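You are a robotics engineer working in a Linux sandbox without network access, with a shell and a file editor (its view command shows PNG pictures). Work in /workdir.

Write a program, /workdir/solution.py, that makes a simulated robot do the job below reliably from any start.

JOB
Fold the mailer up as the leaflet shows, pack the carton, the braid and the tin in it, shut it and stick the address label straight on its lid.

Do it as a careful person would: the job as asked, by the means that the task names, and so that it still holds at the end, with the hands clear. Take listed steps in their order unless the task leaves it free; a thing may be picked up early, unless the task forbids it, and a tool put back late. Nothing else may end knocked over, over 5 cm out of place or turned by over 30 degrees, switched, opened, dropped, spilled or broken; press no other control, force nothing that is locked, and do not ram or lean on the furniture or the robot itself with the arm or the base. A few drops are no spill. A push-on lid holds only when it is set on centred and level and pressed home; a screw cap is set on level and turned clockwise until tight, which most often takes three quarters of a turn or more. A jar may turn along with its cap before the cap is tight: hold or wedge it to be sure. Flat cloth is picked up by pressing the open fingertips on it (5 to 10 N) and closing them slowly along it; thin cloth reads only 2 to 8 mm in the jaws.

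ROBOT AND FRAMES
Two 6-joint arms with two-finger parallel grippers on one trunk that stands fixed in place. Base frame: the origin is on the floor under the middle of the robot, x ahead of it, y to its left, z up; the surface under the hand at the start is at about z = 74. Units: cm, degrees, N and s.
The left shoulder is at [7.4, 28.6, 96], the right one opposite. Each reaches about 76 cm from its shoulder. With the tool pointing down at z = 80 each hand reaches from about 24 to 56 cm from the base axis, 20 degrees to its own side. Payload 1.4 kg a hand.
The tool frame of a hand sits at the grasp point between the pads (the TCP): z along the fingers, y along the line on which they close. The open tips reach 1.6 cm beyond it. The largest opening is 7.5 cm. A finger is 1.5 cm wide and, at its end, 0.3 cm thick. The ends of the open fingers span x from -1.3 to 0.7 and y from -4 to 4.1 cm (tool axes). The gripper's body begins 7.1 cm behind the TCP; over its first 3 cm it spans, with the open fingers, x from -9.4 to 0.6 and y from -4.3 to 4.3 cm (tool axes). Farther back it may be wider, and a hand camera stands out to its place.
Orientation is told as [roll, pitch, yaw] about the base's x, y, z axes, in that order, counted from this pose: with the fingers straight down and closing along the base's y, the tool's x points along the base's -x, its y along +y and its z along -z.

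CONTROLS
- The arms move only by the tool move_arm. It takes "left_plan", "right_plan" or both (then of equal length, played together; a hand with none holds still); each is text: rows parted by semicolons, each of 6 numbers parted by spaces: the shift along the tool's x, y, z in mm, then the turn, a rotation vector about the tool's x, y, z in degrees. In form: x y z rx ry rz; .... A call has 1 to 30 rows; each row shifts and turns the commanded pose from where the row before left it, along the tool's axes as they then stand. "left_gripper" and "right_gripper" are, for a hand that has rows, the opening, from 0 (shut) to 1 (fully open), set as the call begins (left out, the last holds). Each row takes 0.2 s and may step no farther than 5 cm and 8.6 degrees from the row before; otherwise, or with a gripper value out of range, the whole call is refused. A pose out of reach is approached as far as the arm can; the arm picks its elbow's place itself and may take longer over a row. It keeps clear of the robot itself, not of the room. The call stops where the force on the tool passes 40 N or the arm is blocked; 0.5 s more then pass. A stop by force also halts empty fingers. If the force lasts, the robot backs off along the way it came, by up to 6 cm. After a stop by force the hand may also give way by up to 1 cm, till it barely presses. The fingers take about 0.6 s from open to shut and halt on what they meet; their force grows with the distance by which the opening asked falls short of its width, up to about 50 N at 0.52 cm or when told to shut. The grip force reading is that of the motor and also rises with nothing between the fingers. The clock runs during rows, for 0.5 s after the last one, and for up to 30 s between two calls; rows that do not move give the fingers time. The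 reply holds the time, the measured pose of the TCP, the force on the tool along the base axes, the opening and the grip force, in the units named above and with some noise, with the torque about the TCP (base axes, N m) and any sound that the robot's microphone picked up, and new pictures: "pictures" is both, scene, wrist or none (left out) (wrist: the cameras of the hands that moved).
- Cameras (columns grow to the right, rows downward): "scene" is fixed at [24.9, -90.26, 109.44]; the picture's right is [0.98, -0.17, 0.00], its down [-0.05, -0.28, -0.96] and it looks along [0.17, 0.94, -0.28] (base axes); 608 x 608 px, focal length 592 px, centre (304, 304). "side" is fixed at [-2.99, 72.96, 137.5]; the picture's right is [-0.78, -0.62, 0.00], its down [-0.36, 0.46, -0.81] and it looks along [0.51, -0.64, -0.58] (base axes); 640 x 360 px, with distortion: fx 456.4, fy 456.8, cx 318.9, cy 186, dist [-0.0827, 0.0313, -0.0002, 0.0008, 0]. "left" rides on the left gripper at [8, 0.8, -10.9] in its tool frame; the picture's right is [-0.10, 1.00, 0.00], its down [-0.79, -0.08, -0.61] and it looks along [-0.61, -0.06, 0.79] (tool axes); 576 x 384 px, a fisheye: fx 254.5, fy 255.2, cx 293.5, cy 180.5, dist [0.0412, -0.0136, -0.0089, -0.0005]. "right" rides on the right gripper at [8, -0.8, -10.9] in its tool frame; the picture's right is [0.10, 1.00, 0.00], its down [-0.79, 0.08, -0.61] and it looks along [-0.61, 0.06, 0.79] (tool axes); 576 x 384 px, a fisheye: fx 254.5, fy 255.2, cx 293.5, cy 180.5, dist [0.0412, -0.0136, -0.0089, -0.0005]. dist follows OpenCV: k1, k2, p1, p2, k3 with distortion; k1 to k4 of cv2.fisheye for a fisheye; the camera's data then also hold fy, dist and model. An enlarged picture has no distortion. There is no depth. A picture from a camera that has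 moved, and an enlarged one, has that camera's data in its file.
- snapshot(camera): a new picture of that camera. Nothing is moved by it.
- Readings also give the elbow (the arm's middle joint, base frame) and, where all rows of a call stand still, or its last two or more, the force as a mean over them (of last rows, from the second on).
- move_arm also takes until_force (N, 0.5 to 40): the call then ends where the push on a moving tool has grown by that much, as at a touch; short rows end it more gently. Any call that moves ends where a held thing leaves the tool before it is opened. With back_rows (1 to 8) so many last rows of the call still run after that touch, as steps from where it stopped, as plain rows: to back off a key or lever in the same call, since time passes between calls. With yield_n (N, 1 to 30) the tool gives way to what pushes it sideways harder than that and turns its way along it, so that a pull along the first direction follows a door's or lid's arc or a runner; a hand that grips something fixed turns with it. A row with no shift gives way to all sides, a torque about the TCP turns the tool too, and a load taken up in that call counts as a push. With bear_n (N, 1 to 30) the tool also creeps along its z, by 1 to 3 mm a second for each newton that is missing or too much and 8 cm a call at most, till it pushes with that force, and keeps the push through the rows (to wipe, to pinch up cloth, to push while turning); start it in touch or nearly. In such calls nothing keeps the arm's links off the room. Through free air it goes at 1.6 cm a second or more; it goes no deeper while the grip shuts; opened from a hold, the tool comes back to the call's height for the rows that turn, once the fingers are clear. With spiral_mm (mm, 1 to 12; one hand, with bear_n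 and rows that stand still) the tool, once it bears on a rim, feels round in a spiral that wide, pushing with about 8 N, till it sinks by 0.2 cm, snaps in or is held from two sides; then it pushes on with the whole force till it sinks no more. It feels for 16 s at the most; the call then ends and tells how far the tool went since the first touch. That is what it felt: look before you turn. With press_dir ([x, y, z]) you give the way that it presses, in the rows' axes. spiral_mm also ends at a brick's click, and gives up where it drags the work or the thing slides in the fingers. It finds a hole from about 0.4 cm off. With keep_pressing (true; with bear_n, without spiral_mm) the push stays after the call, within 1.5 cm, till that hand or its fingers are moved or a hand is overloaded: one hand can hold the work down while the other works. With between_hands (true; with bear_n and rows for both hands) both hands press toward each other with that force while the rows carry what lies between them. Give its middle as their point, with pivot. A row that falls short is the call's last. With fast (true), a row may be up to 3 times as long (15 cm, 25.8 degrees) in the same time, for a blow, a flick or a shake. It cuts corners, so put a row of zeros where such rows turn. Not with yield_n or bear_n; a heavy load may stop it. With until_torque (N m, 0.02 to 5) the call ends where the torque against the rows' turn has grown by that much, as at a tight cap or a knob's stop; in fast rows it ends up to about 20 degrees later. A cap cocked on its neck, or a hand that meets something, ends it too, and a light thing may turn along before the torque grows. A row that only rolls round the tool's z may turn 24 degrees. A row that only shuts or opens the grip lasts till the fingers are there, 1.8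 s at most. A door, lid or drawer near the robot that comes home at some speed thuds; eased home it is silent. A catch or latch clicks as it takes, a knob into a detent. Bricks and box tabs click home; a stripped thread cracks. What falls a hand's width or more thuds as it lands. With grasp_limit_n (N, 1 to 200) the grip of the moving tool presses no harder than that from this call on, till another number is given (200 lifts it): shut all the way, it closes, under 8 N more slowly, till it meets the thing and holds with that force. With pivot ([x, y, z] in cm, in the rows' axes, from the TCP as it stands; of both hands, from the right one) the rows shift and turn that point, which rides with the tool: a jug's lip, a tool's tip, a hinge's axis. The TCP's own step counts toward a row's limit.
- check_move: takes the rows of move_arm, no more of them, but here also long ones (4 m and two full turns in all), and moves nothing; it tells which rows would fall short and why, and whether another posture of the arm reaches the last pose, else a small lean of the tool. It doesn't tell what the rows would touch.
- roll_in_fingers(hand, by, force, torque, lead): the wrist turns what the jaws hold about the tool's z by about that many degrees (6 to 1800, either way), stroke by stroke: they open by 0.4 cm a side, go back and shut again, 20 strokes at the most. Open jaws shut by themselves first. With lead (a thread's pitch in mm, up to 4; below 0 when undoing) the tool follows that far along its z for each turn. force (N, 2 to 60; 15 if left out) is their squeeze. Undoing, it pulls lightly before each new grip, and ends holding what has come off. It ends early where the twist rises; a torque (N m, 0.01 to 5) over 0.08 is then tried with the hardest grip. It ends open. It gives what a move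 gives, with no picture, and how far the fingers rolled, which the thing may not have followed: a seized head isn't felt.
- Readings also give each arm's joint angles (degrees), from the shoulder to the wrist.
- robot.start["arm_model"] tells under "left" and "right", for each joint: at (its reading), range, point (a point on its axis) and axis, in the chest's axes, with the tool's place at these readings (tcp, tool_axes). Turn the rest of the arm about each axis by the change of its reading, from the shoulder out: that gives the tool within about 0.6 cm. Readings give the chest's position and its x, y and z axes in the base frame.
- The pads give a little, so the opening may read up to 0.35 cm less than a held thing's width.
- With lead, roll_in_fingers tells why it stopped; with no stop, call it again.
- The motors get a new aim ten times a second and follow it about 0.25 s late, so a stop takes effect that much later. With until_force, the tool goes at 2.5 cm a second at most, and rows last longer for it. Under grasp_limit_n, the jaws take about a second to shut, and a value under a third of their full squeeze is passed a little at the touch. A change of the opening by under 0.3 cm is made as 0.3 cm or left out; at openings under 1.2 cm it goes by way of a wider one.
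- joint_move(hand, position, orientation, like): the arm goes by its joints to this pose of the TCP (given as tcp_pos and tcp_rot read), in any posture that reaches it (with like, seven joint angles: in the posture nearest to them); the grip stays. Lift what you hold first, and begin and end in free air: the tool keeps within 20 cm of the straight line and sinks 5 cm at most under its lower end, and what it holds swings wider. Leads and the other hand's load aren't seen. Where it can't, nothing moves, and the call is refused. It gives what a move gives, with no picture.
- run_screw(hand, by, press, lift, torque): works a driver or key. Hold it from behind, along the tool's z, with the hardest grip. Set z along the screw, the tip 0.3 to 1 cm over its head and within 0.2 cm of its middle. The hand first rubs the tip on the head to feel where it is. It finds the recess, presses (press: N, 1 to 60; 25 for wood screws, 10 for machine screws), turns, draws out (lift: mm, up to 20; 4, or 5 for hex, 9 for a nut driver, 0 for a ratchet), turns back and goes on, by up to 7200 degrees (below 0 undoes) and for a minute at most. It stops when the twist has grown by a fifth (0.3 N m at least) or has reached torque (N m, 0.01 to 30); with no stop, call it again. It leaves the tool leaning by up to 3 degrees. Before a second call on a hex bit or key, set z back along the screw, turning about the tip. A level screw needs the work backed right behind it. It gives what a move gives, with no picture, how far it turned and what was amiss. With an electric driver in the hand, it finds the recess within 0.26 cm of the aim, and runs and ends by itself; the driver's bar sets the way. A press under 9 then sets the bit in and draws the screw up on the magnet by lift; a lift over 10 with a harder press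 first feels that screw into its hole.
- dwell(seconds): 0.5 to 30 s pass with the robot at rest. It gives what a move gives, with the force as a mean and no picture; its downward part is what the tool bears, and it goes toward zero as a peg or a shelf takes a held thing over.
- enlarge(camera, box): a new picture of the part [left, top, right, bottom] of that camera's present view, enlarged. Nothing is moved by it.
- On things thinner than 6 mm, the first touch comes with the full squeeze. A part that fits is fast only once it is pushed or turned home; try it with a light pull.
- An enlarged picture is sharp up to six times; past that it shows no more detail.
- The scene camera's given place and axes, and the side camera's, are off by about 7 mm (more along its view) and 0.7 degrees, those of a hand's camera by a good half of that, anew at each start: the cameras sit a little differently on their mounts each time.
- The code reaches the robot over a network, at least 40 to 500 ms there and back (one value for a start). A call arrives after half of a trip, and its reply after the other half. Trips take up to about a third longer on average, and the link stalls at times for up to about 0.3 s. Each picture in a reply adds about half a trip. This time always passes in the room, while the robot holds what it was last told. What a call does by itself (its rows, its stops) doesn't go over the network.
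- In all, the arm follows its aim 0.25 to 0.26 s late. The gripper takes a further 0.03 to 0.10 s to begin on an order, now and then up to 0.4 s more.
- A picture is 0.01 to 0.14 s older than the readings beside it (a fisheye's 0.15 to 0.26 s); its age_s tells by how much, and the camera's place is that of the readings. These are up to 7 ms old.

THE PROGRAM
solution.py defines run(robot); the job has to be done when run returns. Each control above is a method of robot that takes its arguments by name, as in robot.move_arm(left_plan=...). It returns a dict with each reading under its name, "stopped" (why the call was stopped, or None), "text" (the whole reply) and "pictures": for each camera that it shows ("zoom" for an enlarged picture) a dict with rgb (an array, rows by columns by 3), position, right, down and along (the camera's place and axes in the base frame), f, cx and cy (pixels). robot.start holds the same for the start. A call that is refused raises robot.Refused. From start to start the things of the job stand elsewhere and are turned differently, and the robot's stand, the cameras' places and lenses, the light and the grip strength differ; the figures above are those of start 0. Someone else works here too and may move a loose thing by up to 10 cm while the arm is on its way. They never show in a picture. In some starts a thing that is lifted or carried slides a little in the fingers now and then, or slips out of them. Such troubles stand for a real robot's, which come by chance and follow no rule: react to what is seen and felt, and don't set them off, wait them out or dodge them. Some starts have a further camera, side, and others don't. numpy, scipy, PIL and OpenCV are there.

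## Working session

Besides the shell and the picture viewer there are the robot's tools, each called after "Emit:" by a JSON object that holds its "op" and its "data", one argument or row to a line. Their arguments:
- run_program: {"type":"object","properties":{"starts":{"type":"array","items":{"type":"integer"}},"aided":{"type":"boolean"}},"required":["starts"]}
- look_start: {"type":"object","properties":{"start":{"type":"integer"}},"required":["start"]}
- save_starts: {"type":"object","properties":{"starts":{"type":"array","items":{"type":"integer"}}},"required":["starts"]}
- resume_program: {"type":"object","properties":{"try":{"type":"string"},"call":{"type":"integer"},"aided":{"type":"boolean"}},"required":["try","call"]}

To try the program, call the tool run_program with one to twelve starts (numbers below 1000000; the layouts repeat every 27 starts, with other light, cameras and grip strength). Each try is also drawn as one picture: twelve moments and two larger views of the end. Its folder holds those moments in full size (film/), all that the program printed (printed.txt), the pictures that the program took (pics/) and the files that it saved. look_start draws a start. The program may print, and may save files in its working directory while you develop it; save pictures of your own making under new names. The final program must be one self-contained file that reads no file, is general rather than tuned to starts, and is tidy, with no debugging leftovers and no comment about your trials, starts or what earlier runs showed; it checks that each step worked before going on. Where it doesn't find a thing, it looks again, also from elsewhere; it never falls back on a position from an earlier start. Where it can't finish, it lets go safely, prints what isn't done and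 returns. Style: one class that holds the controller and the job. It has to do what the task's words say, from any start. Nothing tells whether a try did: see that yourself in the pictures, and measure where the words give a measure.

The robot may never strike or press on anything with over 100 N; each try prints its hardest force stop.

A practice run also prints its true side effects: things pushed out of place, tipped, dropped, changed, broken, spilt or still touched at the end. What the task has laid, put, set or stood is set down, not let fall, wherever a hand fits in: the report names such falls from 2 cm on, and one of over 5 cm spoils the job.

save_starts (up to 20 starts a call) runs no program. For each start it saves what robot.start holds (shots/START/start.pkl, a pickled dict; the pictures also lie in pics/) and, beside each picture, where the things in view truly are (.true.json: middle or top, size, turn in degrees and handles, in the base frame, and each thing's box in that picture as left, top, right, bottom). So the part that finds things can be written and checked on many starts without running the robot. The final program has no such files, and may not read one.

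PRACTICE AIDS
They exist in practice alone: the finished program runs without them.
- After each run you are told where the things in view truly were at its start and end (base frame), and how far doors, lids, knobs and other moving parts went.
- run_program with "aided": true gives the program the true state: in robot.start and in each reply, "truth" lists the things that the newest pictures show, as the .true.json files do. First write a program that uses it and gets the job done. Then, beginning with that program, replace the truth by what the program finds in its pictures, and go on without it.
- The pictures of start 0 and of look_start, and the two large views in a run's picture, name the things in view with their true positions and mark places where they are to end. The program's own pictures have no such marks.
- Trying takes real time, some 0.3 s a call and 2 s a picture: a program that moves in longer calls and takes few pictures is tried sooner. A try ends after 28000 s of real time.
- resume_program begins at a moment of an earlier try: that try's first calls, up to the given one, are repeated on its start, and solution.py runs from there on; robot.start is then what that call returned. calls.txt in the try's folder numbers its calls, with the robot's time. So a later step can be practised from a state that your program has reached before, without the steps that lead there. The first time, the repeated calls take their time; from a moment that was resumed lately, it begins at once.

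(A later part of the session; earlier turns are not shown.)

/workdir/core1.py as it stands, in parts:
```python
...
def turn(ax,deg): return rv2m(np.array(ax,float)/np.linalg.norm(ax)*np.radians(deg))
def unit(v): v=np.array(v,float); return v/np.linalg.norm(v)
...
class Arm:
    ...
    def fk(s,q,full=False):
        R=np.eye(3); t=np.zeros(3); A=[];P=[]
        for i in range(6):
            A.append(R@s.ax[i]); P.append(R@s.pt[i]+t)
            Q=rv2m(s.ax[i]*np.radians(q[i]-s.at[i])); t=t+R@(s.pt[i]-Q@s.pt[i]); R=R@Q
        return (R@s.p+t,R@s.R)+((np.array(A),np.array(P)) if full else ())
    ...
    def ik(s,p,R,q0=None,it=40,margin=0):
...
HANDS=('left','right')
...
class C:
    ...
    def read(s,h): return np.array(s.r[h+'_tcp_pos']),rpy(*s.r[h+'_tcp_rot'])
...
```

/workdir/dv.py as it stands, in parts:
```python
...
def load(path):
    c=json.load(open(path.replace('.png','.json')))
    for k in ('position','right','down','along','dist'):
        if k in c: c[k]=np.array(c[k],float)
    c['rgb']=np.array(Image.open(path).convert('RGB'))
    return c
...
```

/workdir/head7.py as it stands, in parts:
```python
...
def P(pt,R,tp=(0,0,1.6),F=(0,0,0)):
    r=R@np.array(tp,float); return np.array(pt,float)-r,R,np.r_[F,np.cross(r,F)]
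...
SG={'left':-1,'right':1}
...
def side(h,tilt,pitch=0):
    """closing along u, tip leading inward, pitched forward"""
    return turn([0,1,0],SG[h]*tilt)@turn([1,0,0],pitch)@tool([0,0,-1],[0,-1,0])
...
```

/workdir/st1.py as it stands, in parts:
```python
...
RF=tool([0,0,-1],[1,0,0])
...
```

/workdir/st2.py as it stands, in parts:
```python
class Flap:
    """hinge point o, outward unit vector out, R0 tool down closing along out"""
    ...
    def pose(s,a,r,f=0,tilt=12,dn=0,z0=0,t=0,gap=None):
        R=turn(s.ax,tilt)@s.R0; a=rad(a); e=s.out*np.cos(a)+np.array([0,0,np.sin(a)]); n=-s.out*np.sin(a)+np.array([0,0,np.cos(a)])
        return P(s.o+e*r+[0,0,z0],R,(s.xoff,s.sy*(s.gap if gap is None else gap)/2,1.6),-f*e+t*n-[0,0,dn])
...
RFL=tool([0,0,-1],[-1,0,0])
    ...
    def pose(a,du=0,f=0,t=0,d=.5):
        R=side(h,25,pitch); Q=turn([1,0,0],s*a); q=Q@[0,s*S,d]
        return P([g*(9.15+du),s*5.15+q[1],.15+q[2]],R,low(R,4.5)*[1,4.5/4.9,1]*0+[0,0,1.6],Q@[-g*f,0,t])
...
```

View /workdir/v/m.png

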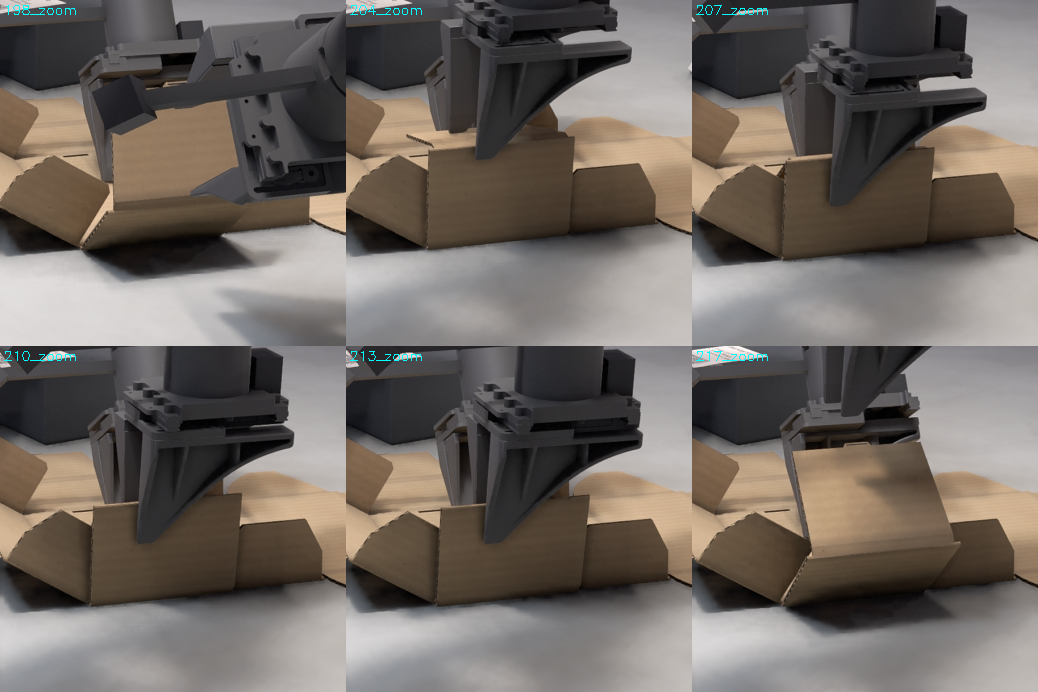

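```bash
cd /workdir
cat blank0.py; cat dv.py | head -60
```

```text
import numpy as np
# half outline (u>=0) from the front notch round to the tuck's middle
HALF=[(0,-11.35),(0.55,-11.5),(0.95,-11.85),(1.1,-12.4),(8.98,-12.4),(8.98,-12.2),(11.0,-12.15),(13.65,-10.7),(13.65,-5.7),(13.4,-5.45),(9.3,-5.45),(9.3,-5.3),
(16.64,-5.3),(16.64,-4.9),(17.3,-4.9),(24.3,-4.65),(24.3,-0.9),(24.6,-0.8),(24.6,0.8),(24.3,0.9),(24.3,4.65),(17.3,4.9),(16.64,4.9),(16.64,5.3),(9.3,5.3),(9.3,5.45),
(13.4,5.45),(13.65,5.7),(13.65,10.7),(11.0,12.15),(8.98,12.2),(8.98,12.41),(8.2,12.41),(8.2,12.6),(9.6,12.85),(11,13.5),(12.7,14.9),(14.45,16.8),(14.45,19.5),(8.2,21.5),(8.2,22.33),(7.7,22.33),(7.7,27),(7.45,28),(6.7,28.75),(5.7,29),(0,29)]
OUT=np.array(HALF+[(-u,v) for u,v in HALF[-2:0:-1]])
"""dev helpers"""
import json,glob,pickle,numpy as np,cv2
from PIL import Image
def load(path):
    c=json.load(open(path.replace('.png','.json')))
    for k in ('position','right','down','along','dist'):
        if k in c: c[k]=np.array(c[k],float)
    c['rgb']=np.array(Image.open(path).convert('RGB'))
    return c
def project(c,P):
    P=np.asarray(P,float); R=np.array([c['right'],c['down'],c['along']])
    q=(P-c['position'])@R.T
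    fy=c.get('fy',c['f']); m=c.get('model')
    x,y,z=q[...,0],q[...,1],q[...,2]
    if m=='fisheye':
        r=np.hypot(x,y)+1e-12; th=np.arctan2(r,z); k=c['dist']; t2=th*th
        s=th*(1+t2*(k[0]+t2*(k[1]+t2*(k[2]+t2*k[3]))))/r
        a,b=x*s,y*s
    else:
        a,b=x/z,y/z
        if m=='radial':
            k=c['dist']; r2=a*a+b*b; g=1+r2*(k[0]+r2*(k[1]+r2*k[4]))
            a,b=a*g+2*k[2]*a*b+k[3]*(r2+2*a*a), b*g+k[2]*(r2+2*b*b)+2*k[3]*a*b
    return np.stack([a*c['f']+c['cx'],b*fy+c['cy']],-1)
def truth(s):
    T={}
    for f in glob.glob(f'shots/{s}/pics/*.true.json'):
        for t in json.load(open(f))['things']: T[t['name']]=t
    return T
def rect(c,centre,yaw,z,ur,vr,ppc=20):
    u=np.arange(ur[0],ur[1],1/ppc); v=np.arange(vr[1],vr[0],-1/ppc)
    U,V=np.meshgrid(u,v); a=np.radians(yaw)
    P=np.stack([centre[0]+U*np.cos(a)-V*np.sin(a),centre[1]+U*np.sin(a)+V*np.cos(a),U*0+z],-1)
    p=project(c,P).astype(np.float32)
    return cv2.remap(c['rgb'],p[...,0],p[...,1],cv2.INTER_CUBIC)
def montage(ims,cols,out,size=None):
    ims=[Image.fromarray(i) if isinstance(i,np.ndarray) else (Image.open(i).convert('RGB') if isinstance(i,str) else i) for i in ims]
    if size: ims=[i.resize((int(i.width*size),int(i.height*size)),Image.LANCZOS) for i in ims]
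    w=max(i.width for i in ims); h=max(i.height for i in ims)
    W=Image.new('RGB',(cols*w,((len(ims)+cols-1)//cols)*h))
    for k,i in enumerate(ims): W.paste(i,((k%cols)*w,(k//cols)*h))
    W.save(out)
```

```bash
cd /workdir; cat > geo.py <<'E'
exec(open('/workdir/core1.py').read()); exec(open('/workdir/head7.py').read())
from matplotlib.path import Path
E
python3 -c "import matplotlib" ; cat > geo.py <<'E'
"""offline clearance checker (mailer frame)"""
exec(open('/workdir/core1.py').read()); exec(open('/workdir/head7.py').read())
from scipy.spatial import cKDTree
mir=lambda p:[(u,v) for u,v in p]+[(-u,v) for u,v in p[::-1]]
fl=lambda p,a,b:[(a*u,b*v) for u,v in p]
EAR=[(9,5.45),(13.4,5.45),(13.65,5.7),(13.65,10.7),(11,12.15),(9,12.2)]
PAN={'base':(None,0,0,mir([(9.33,-5.15),(9.33,5.15)])),
 'fw':('base',(0,-5.15),(-1,0),mir([(9,-5.15),(9,-12.4)])),'bw':('base',(0,5.15),(1,0),mir([(9,5.15),(9,12.41)])),
 'lid':('bw',(0,12.41),(1,0),mir([(8.19,12.41),(8.19,22.33)])),'tuck':('lid',(0,22.33),(1,0),mir([(7.7,22.33),(7.7,27),(7.45,28),(6.7,28.75),(5.7,29)]))}
for n,g in (('r',1),('l',-1)):
    PAN[n+'fe']=('fw',(9*g,0),(0,-g),fl(EAR,g,-1)); PAN[n+'be']=('bw',(9*g,0),(0,-g),fl(EAR,g,1))
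    PAN[n+'ow']=('base',(9.33*g,0),(0,-g),fl([(9.33,-5.3),(16.64,-5.3),(16.64,5.3),(9.33,5.3)],g,1))
    PAN[n+'wt']=(n+'ow',(16.64*g,0),(0,-g),fl([(16.64,-4.9),(17.3,-4.9),(17.3,4.9),(16.64,4.9)],g,1))
    PAN[n+'iw']=(n+'wt',(17.3*g,0),(0,-g),fl([(17.3,-4.9),(24.3,-4.65),(24.3,4.65),(17.3,4.9)],g,1))
    PAN[n+'wg']=('lid',(8.19*g,0),(0,-g),fl([(8.19,12.6),(9.6,12.85),(11,13.5),(12.7,14.9),(14.45,16.8),(14.45,19.5),(8.19,21.5)],g,1))
def panels(A):
    T={}
    for k,(par,o,ax,poly) in PAN.items():
        if par is None: T[k]=(np.eye(3),np.array([0,0,.15])); continue
        Q=turn([*ax,0],A.get(k,0)); o=np.array([*o,0.]); R,t=T[par]; T[k]=(R@Q,t+R@(o-Q@o))
    return T
def pdist(X,k,T):
    R,t=T[k]; Y=(X-t)@R; poly=np.array(PAN[k][3],float); a=poly; b=np.roll(poly,-1,0); d=b-a; L=(d*d).sum(1)+1e-9
    w=Y[:,None,:2]-a; s=np.clip((w*d).sum(2)/L,0,1); e=np.linalg.norm(w-s[...,None]*d,axis=2).min(1)
    cr=d[:,0]*w[...,1]-d[:,1]*w[...,0]; ins=(cr>=-1e-9).all(1)|(cr<=1e-9).all(1)
    return np.where(ins,np.abs(Y[:,2])-.15,np.hypot(e,np.maximum(0,np.abs(Y[:,2])-.15)))
def seg(a,b,st=.3): a,b=np.array(a,float),np.array(b,float); return np.linspace(a,b,int(np.linalg.norm(b-a)/st)+2)
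def finger():
    Pn=[]
    for z in np.r_[np.arange(1.55,-6.3,-.3),-6.3]:
        x0=np.interp(-z,[-1.55,2.6,4.2,5.2],[-.6,-4.3,-6.5,-9.4]); t=np.interp(-z,[-1.55,1.2,5.3],[.2,.65,2.3]); t2=.2+(t-.2)*.4
        Pn+=[seg([.7,0,z],[x0,0,z],.4),seg([.7,0,z],[.7,t,z]),seg([.7,t,z],[max(x0,-2),t,z],.4),seg([max(x0,-2),t,z],[x0,t2,z],.4)]
    return np.vstack(Pn)
FING=finger()
def boxpts(lo,hi,st=.5):
    g=np.stack(np.meshgrid(*[np.linspace(a,b,int((b-a)/st)+2) for a,b in zip(lo,hi)]),-1).reshape(-1,3)
    return g[(np.isclose(g,lo)|np.isclose(g,hi)).any(1)]
def cyl(a,b,r,st=.7):
    a,b=np.array(a,float),np.array(b,float); d=unit(b-a); u=unit(np.cross(d,[.3,.5,.81])); v=np.cross(d,u); t=np.linspace(0,6.283,int(6.283*r/st)+4)
    ring=np.cos(t)[:,None]*u+np.sin(t)[:,None]*v
    return np.vstack([(seg(a,b,st)[:,None]+r*ring).reshape(-1,3)]+[e+r*k*ring for e in (a,b) for k in (.3,.65)])
PLATE=boxpts([-9.4,-4.3,-8.7],[.7,4.3,-6.3]); BODY=cyl([-4.4,0,-8.7],[-4.4,0,-19],2.9)
ST=pickle.load(open('/workdir/shots/7/start.pkl','rb')); ARM={h:Arm(ST['arm_model'][h],np.array(ST['chest position'])) for h in HANDS}
O=np.array([38.5,3.4,74.]); B=turn([0,0,1],-90)
def hand(h,p,R,gap=0):
    a=ARM[h]; best=None
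    for q0 in (a.at,a.at*[0,1,1,1,1,0]):
        q,e=a.ik(O+B@p,B@R,q0,80)
        if best is None or e<best[1]: best=q,e
        if e<.1: break
    q,e=best; _,_,A,Pt=a.fk(q,True); A=A@B; Pt=(Pt-O)@B; y=.8*-SG[h]
    f=lambda X:p+X@R.T
    w=p+R@[-4.4,0,-16.5]; out=unit(np.cross(A[3],R[:,2])); out*=np.sign(out@(Pt[3]-Pt[2])) if abs(out@unit(Pt[3]-Pt[2]))>.1 else 1
    parts=dict(f1=f(FING+[0,gap/2,0]),f2=f(FING*[1,-1,1]-[0,gap/2,0]),plate=f(PLATE),body=f(BODY),cam=f(np.r_[boxpts([7,y-1.3,-13.5],[10,y+1.3,-10.4]),cyl([-2,0,-12],[8,y,-12],.5)]),
        motor=cyl(Pt[4]-A[4]*0,Pt[4]+A[4]*np.sign(A[4]@(Pt[4]-Pt[3]))*8.5,3),wrist=cyl(Pt[4],Pt[3],3),fore=cyl(Pt[3],Pt[2],3.5,1.5))
    return parts,q,e
def check(A,poses,lim=.6,skip=()):
    """poses: hand -> (p,R,[w],gap)"""
    T=panels(A); out=[]; H={}
    for h,ps in poses.items():
        parts,q,e=hand(h,ps[0],ps[1],ps[-1] if np.isscalar(ps[-1]) else 0); H[h]=parts; a=ARM[h]
        m=np.minimum(q-a.lim[:,0],a.lim[:,1]-q)
        if e>.1 or m.min()<4: out.append(f'{h[0]}:IK e={e:.1f} j{m.argmin()}={q[m.argmin()]:.0f}')
        for n,X in parts.items():
            if X[:,2].min()<lim and n[0]!='f': out.append(f'{h[0]}.{n}-table {X[:,2].min():.1f}')
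            Wd=O+X@B.T; d=np.hypot(np.maximum(0,Wd[:,0]-14.5),np.maximum(0,np.abs(Wd[:,2]-85.75)-2.75)).min()
            if d<4: out.append(f'{h[0]}.{n}-beam {d:.1f}')
            for k in PAN:
                d=pdist(X,k,T).min()
                if d<lim and k not in skip: out.append(f'{h[0]}.{n}-{k} {d:.1f}')
    if len(H)==2:
        d=min((cKDTree(X).query(Y)[0].min(),n,m) for n,X in H['left'].items() for m,Y in H['right'].items()); out.append('LR %.1f %s-%s'%d)
    return ', '.join(out)
def draw(A,poses,path='/workdir/v/m.png',s=7):
    T=panels(A); ims=[]
    X={h:np.vstack(list(hand(h,ps[0],ps[1],ps[-1] if np.isscalar(ps[-1]) else 0)[0].values())) for h,ps in poses.items()}
    for M,o in (([[1,0,0],[0,0,-1]],(200,300)),([[0,1,0],[0,0,-1]],(200,300)),([[1,0,0],[0,-1,0]],(200,190))):
        im=np.full((330,400,3),255,np.uint8); pr=lambda Y:np.int32(Y@np.array(M).T*s+o)
        for h,Y in X.items():
            q=pr(Y); q=q[(q[:,0]>=0)&(q[:,0]<400)&(q[:,1]>=0)&(q[:,1]<330)]; im[q[:,1],q[:,0]]=(200,0,0) if h=='left' else (0,130,0)
        for k in PAN: R,t=T[k]; cv2.polylines(im,[pr(np.c_[PAN[k][3],np.zeros(len(PAN[k][3]))]@R.T+t)],True,(0,90,220))
        ims.append(im)
    cv2.imwrite(path,np.hstack(ims))
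exec(open('/workdir/st1.py').read()); exec(open('/workdir/st2.py').read())
E
cat > t.py <<'E'
exec(open('geo.py').read())
a=ARM['right']; print(a.lim.T); print(np.round((a.pt-a.p)@a.R,1)); print(np.round(a.ax@a.R,2))
E4=dict(rfe=92,lfe=92,rbe=90,lbe=90)
# run 028 stop
ps=dict(right=P([14,-12,12],RF),left=P([2.3,1.5,9.3],RFL)); print(check(E4,ps))
fl=Flap('right',[4,-5.15,0],[0,-1,0],7.25,RF)
ps=dict(right=fl.pose(85,6.2,tilt=20)+(4.5,),left=P([-2,-2.5,.3],side('left',32))); print(check(dict(E4,fw=67),ps)); draw(dict(E4,fw=67),ps)
ps=dict(right=P([13.9,-2,4.2],side('right',40)),left=P([11.3,0,.4],side('left',42))); print(check(E4,ps))
E
python3 t.py
```

```text
[[-148.  -88.    2.  -88.    2. -118.]
 [ 173.  118.  175.   88.  178.  118.]]
[[ 22.6 -12.7  10.5]
 [ 20.8 -11.9   6.4]
 [ 18.2 -10.5 -19.8]
 [ -4.4   0.  -24. ]
 [ -8.    1.7 -16.6]
 [ -4.4  -0.  -13.1]]
[[-0.    0.01 -1.  ]
 [ 0.42  0.91  0.01]
 [ 0.42  0.91  0.01]
 [ 0.42  0.91  0.01]
 [ 0.91 -0.42 -0.  ]
 [-0.   -0.    1.  ]]
LR 0.1 fore-motor
l.f1-base -0.1, l.f1-lfe 0.6, l.f2-base 0.0, l.plate-lfe -0.1, l.plate-lbe 0.3, LR 0.2 fore-motor
l.f1-row 0.0, l.f2-rbe 0.4, l.f2-row 0.1, LR 4.1 f2-f1Traceback (most recent call last):
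  File "<string>", line 1, in <module>
    import matplotlib
ModuleNotFoundError: No module named 'matplotlib'
```

View /workdir/v/m.png

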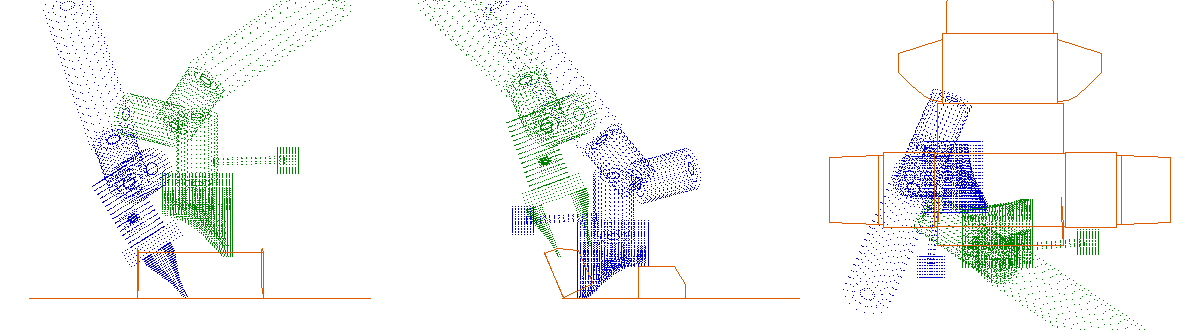

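```bash
cd /workdir; python3 - <<'E'
s=open('geo.py').read()
s=s.replace("motor=cyl(Pt[4]-A[4]*0,Pt[4]+A[4]*np.sign(A[4]@(Pt[4]-Pt[3]))*8.5,3),wrist=cyl(Pt[4],Pt[3],3)","motor=cyl(w,w+unit(Pt[4]-w)*8.5,2.9),wrist=cyl(w+unit(Pt[4]-w)*4,Pt[3],2.8)").replace("-16.5]","-16.6]")
open('geo.py','w').write(s)
E
cat > t.py <<'E'
exec(open('geo.py').read())
E4=dict(rfe=92,lfe=92,rbe=90,lbe=90)
for z in (12,9.3,7): ps=dict(right=P([14,-12,12],RF),left=P([2.3,1.5,z],RFL)); print(z,check(E4,ps))
fl=Flap('right',[4,-5.15,0],[0,-1,0],7.25,RF)
ps=dict(right=fl.pose(85,6.2,tilt=20)+(4.5,),left=P([-2,-2.5,.3],side('left',32))); print(check(dict(E4,fw=67),ps))
print('--- right raises front wall, left pin')
for u in (4,6):
 for lean in (0,25):
  R=turn([0,1,0],lean)@RF
  for pin_ in ((-1,0,20,0),(-2,1,22,10),(-3,1,15,0)):
    print(u,lean,pin_)
    fl=Flap('right',[u,-5.15,0],[0,-1,0],7.25,R)
    for a,t in ((0,8),(45,18),(90,10)):
        ps=dict(right=fl.pose(a,6.2 if a else 7.3,tilt=t)+(4.5,),left=P([pin_[0],pin_[1],.3],side('left',*pin_[2:]))); print('   ',a,check(dict(E4,fw=a,bw=38),ps,skip=('base',)))
E
python3 t.py
```

```text
12 LR 2.3 fore-motor
9.3 LR 0.7 fore-motor
7 LR 0.3 fore-motor
l.f1-base -0.1, l.f1-lfe 0.6, l.f2-base 0.0, l.plate-lfe -0.1, l.plate-lbe 0.3, LR 2.2 plate-f2
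--- right raises front wall, left pin
4 0 (-1, 0, 20, 0)
    0 r.f1-fw 0.1, r.f2-fw 0.4, LR 0.3 cam-plate
    45 r.f1-fw -0.1, LR 0.1 cam-plate
    90 r.f1-fw -0.1, LR 0.1 cam-f1
4 0 (-2, 1, 22, 10)
    0 r.f1-fw 0.1, r.f2-fw 0.4, l.plate-lbe 0.1, LR 0.2 cam-plate
    45 r.f1-fw -0.1, l.plate-lbe 0.1, LR 0.7 cam-f1
    90 r.f1-fw -0.1, l.plate-lfe -0.1, l.plate-lbe 0.1, LR 0.1 wrist-motor
4 0 (-3, 1, 15, 0)
    0 r.f1-fw 0.1, r.f2-fw 0.4, l.plate-lbe 0.0, LR 0.9 cam-plate
    45 r.f1-fw -0.1, l.plate-lbe 0.0, LR 0.4 cam-f2
    90 r.f1-fw -0.1, l.plate-lbe 0.0, LR 0.3 fore-motor
4 25 (-1, 0, 20, 0)
    0 r.f1-fw 0.1, r.f2-fw 0.1, LR 3.2 cam-f2
    45 r.f1-fw -0.1, LR 4.2 cam-f2
    90 r.f1-fw -0.1, LR 2.5 plate-f2
4 25 (-2, 1, 22, 10)
    0 r.f1-fw 0.1, r.f2-fw 0.1, l.plate-lbe 0.1, LR 3.9 cam-f2
    45 r.f1-fw -0.1, l.plate-lbe 0.1, LR 5.2 cam-f1
    90 r.f1-fw -0.1, l.plate-lfe -0.1, l.plate-lbe 0.1, LR 3.7 plate-f2
4 25 (-3, 1, 15, 0)
    0 r.f1-fw 0.1, r.f2-fw 0.1, l.plate-lbe 0.0, LR 4.2 cam-f2
    45 r.f1-fw -0.1, l.plate-lbe 0.0, LR 4.8 cam-f2
    90 r.f1-fw -0.1, l.plate-lbe 0.0, LR 3.9 plate-f2
6 0 (-1, 0, 20, 0)
    0 r.f1-fw 0.1, r.f2-fw 0.4, LR 1.4 cam-plate
    45 r.f1-fw -0.1, LR 1.4 cam-f2
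    90 r.f1-fw -0.1, LR 0.9 fore-motor
6 0 (-2, 1, 22, 10)
    0 r.f1-fw 0.1, r.f2-fw 0.4, l.plate-lbe 0.1, LR 1.9 cam-plate
    45 r.f1-fw -0.1, l.plate-lbe 0.1, LR 2.3 cam-f1
    90 r.f1-fw -0.1, l.plate-lfe -0.1, l.plate-lbe 0.1, LR 0.8 fore-motor
6 0 (-3, 1, 15, 0)
    0 r.f1-fw 0.1, r.f2-fw 0.4, l.plate-lbe 0.0, LR 1.2 cam-motor
    45 r.f1-fw -0.1, l.plate-lbe 0.0, LR 2.3 cam-f2
    90 r.f1-fw -0.1, l.plate-lbe 0.0, LR 1.7 fore-motor
6 25 (-1, 0, 20, 0)
    0 r.f1-fw 0.1, r.f2-fw 0.1, r.f2-rfe 0.0, LR 5.1 cam-f2
    45 r.f1-fw -0.1, LR 6.0 cam-f2
    90 r.f1-fw -0.1, LR 4.4 plate-f2
6 25 (-2, 1, 22, 10)
    0 r.f1-fw 0.1, r.f2-fw 0.1, r.f2-rfe 0.0, l.plate-lbe 0.1, LR 5.9 cam-f2
    45 r.f1-fw -0.1, l.plate-lbe 0.1, LR 7.1 cam-f1
    90 r.f1-fw -0.1, l.plate-lfe -0.1, l.plate-lbe 0.1, LR 5.6 plate-f2
6 25 (-3, 1, 15, 0)
    0 r.f1-fw 0.1, r.f2-fw 0.1, r.f2-rfe 0.0, l.plate-lbe 0.0, LR 6.1 cam-f2
    45 r.f1-fw -0.1, l.plate-lbe 0.0, LR 6.7 cam-f2
    90 r.f1-fw -0.1, l.plate-lbe 0.0, LR 5.5 plate-f2
```

```bash
cd /workdir && ls
```

```text
blank0.py
cal7.pkl
core0.py
core1.py
dv.py
fit0.py
fit1.py
fit2.py
fit3.py
geo.py
head7.py
lg.sh
pics
runs
shots
show.py
solution.py
st1.py
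st2.py
start0
t.py
tools_list.py
v
zs.sh
```

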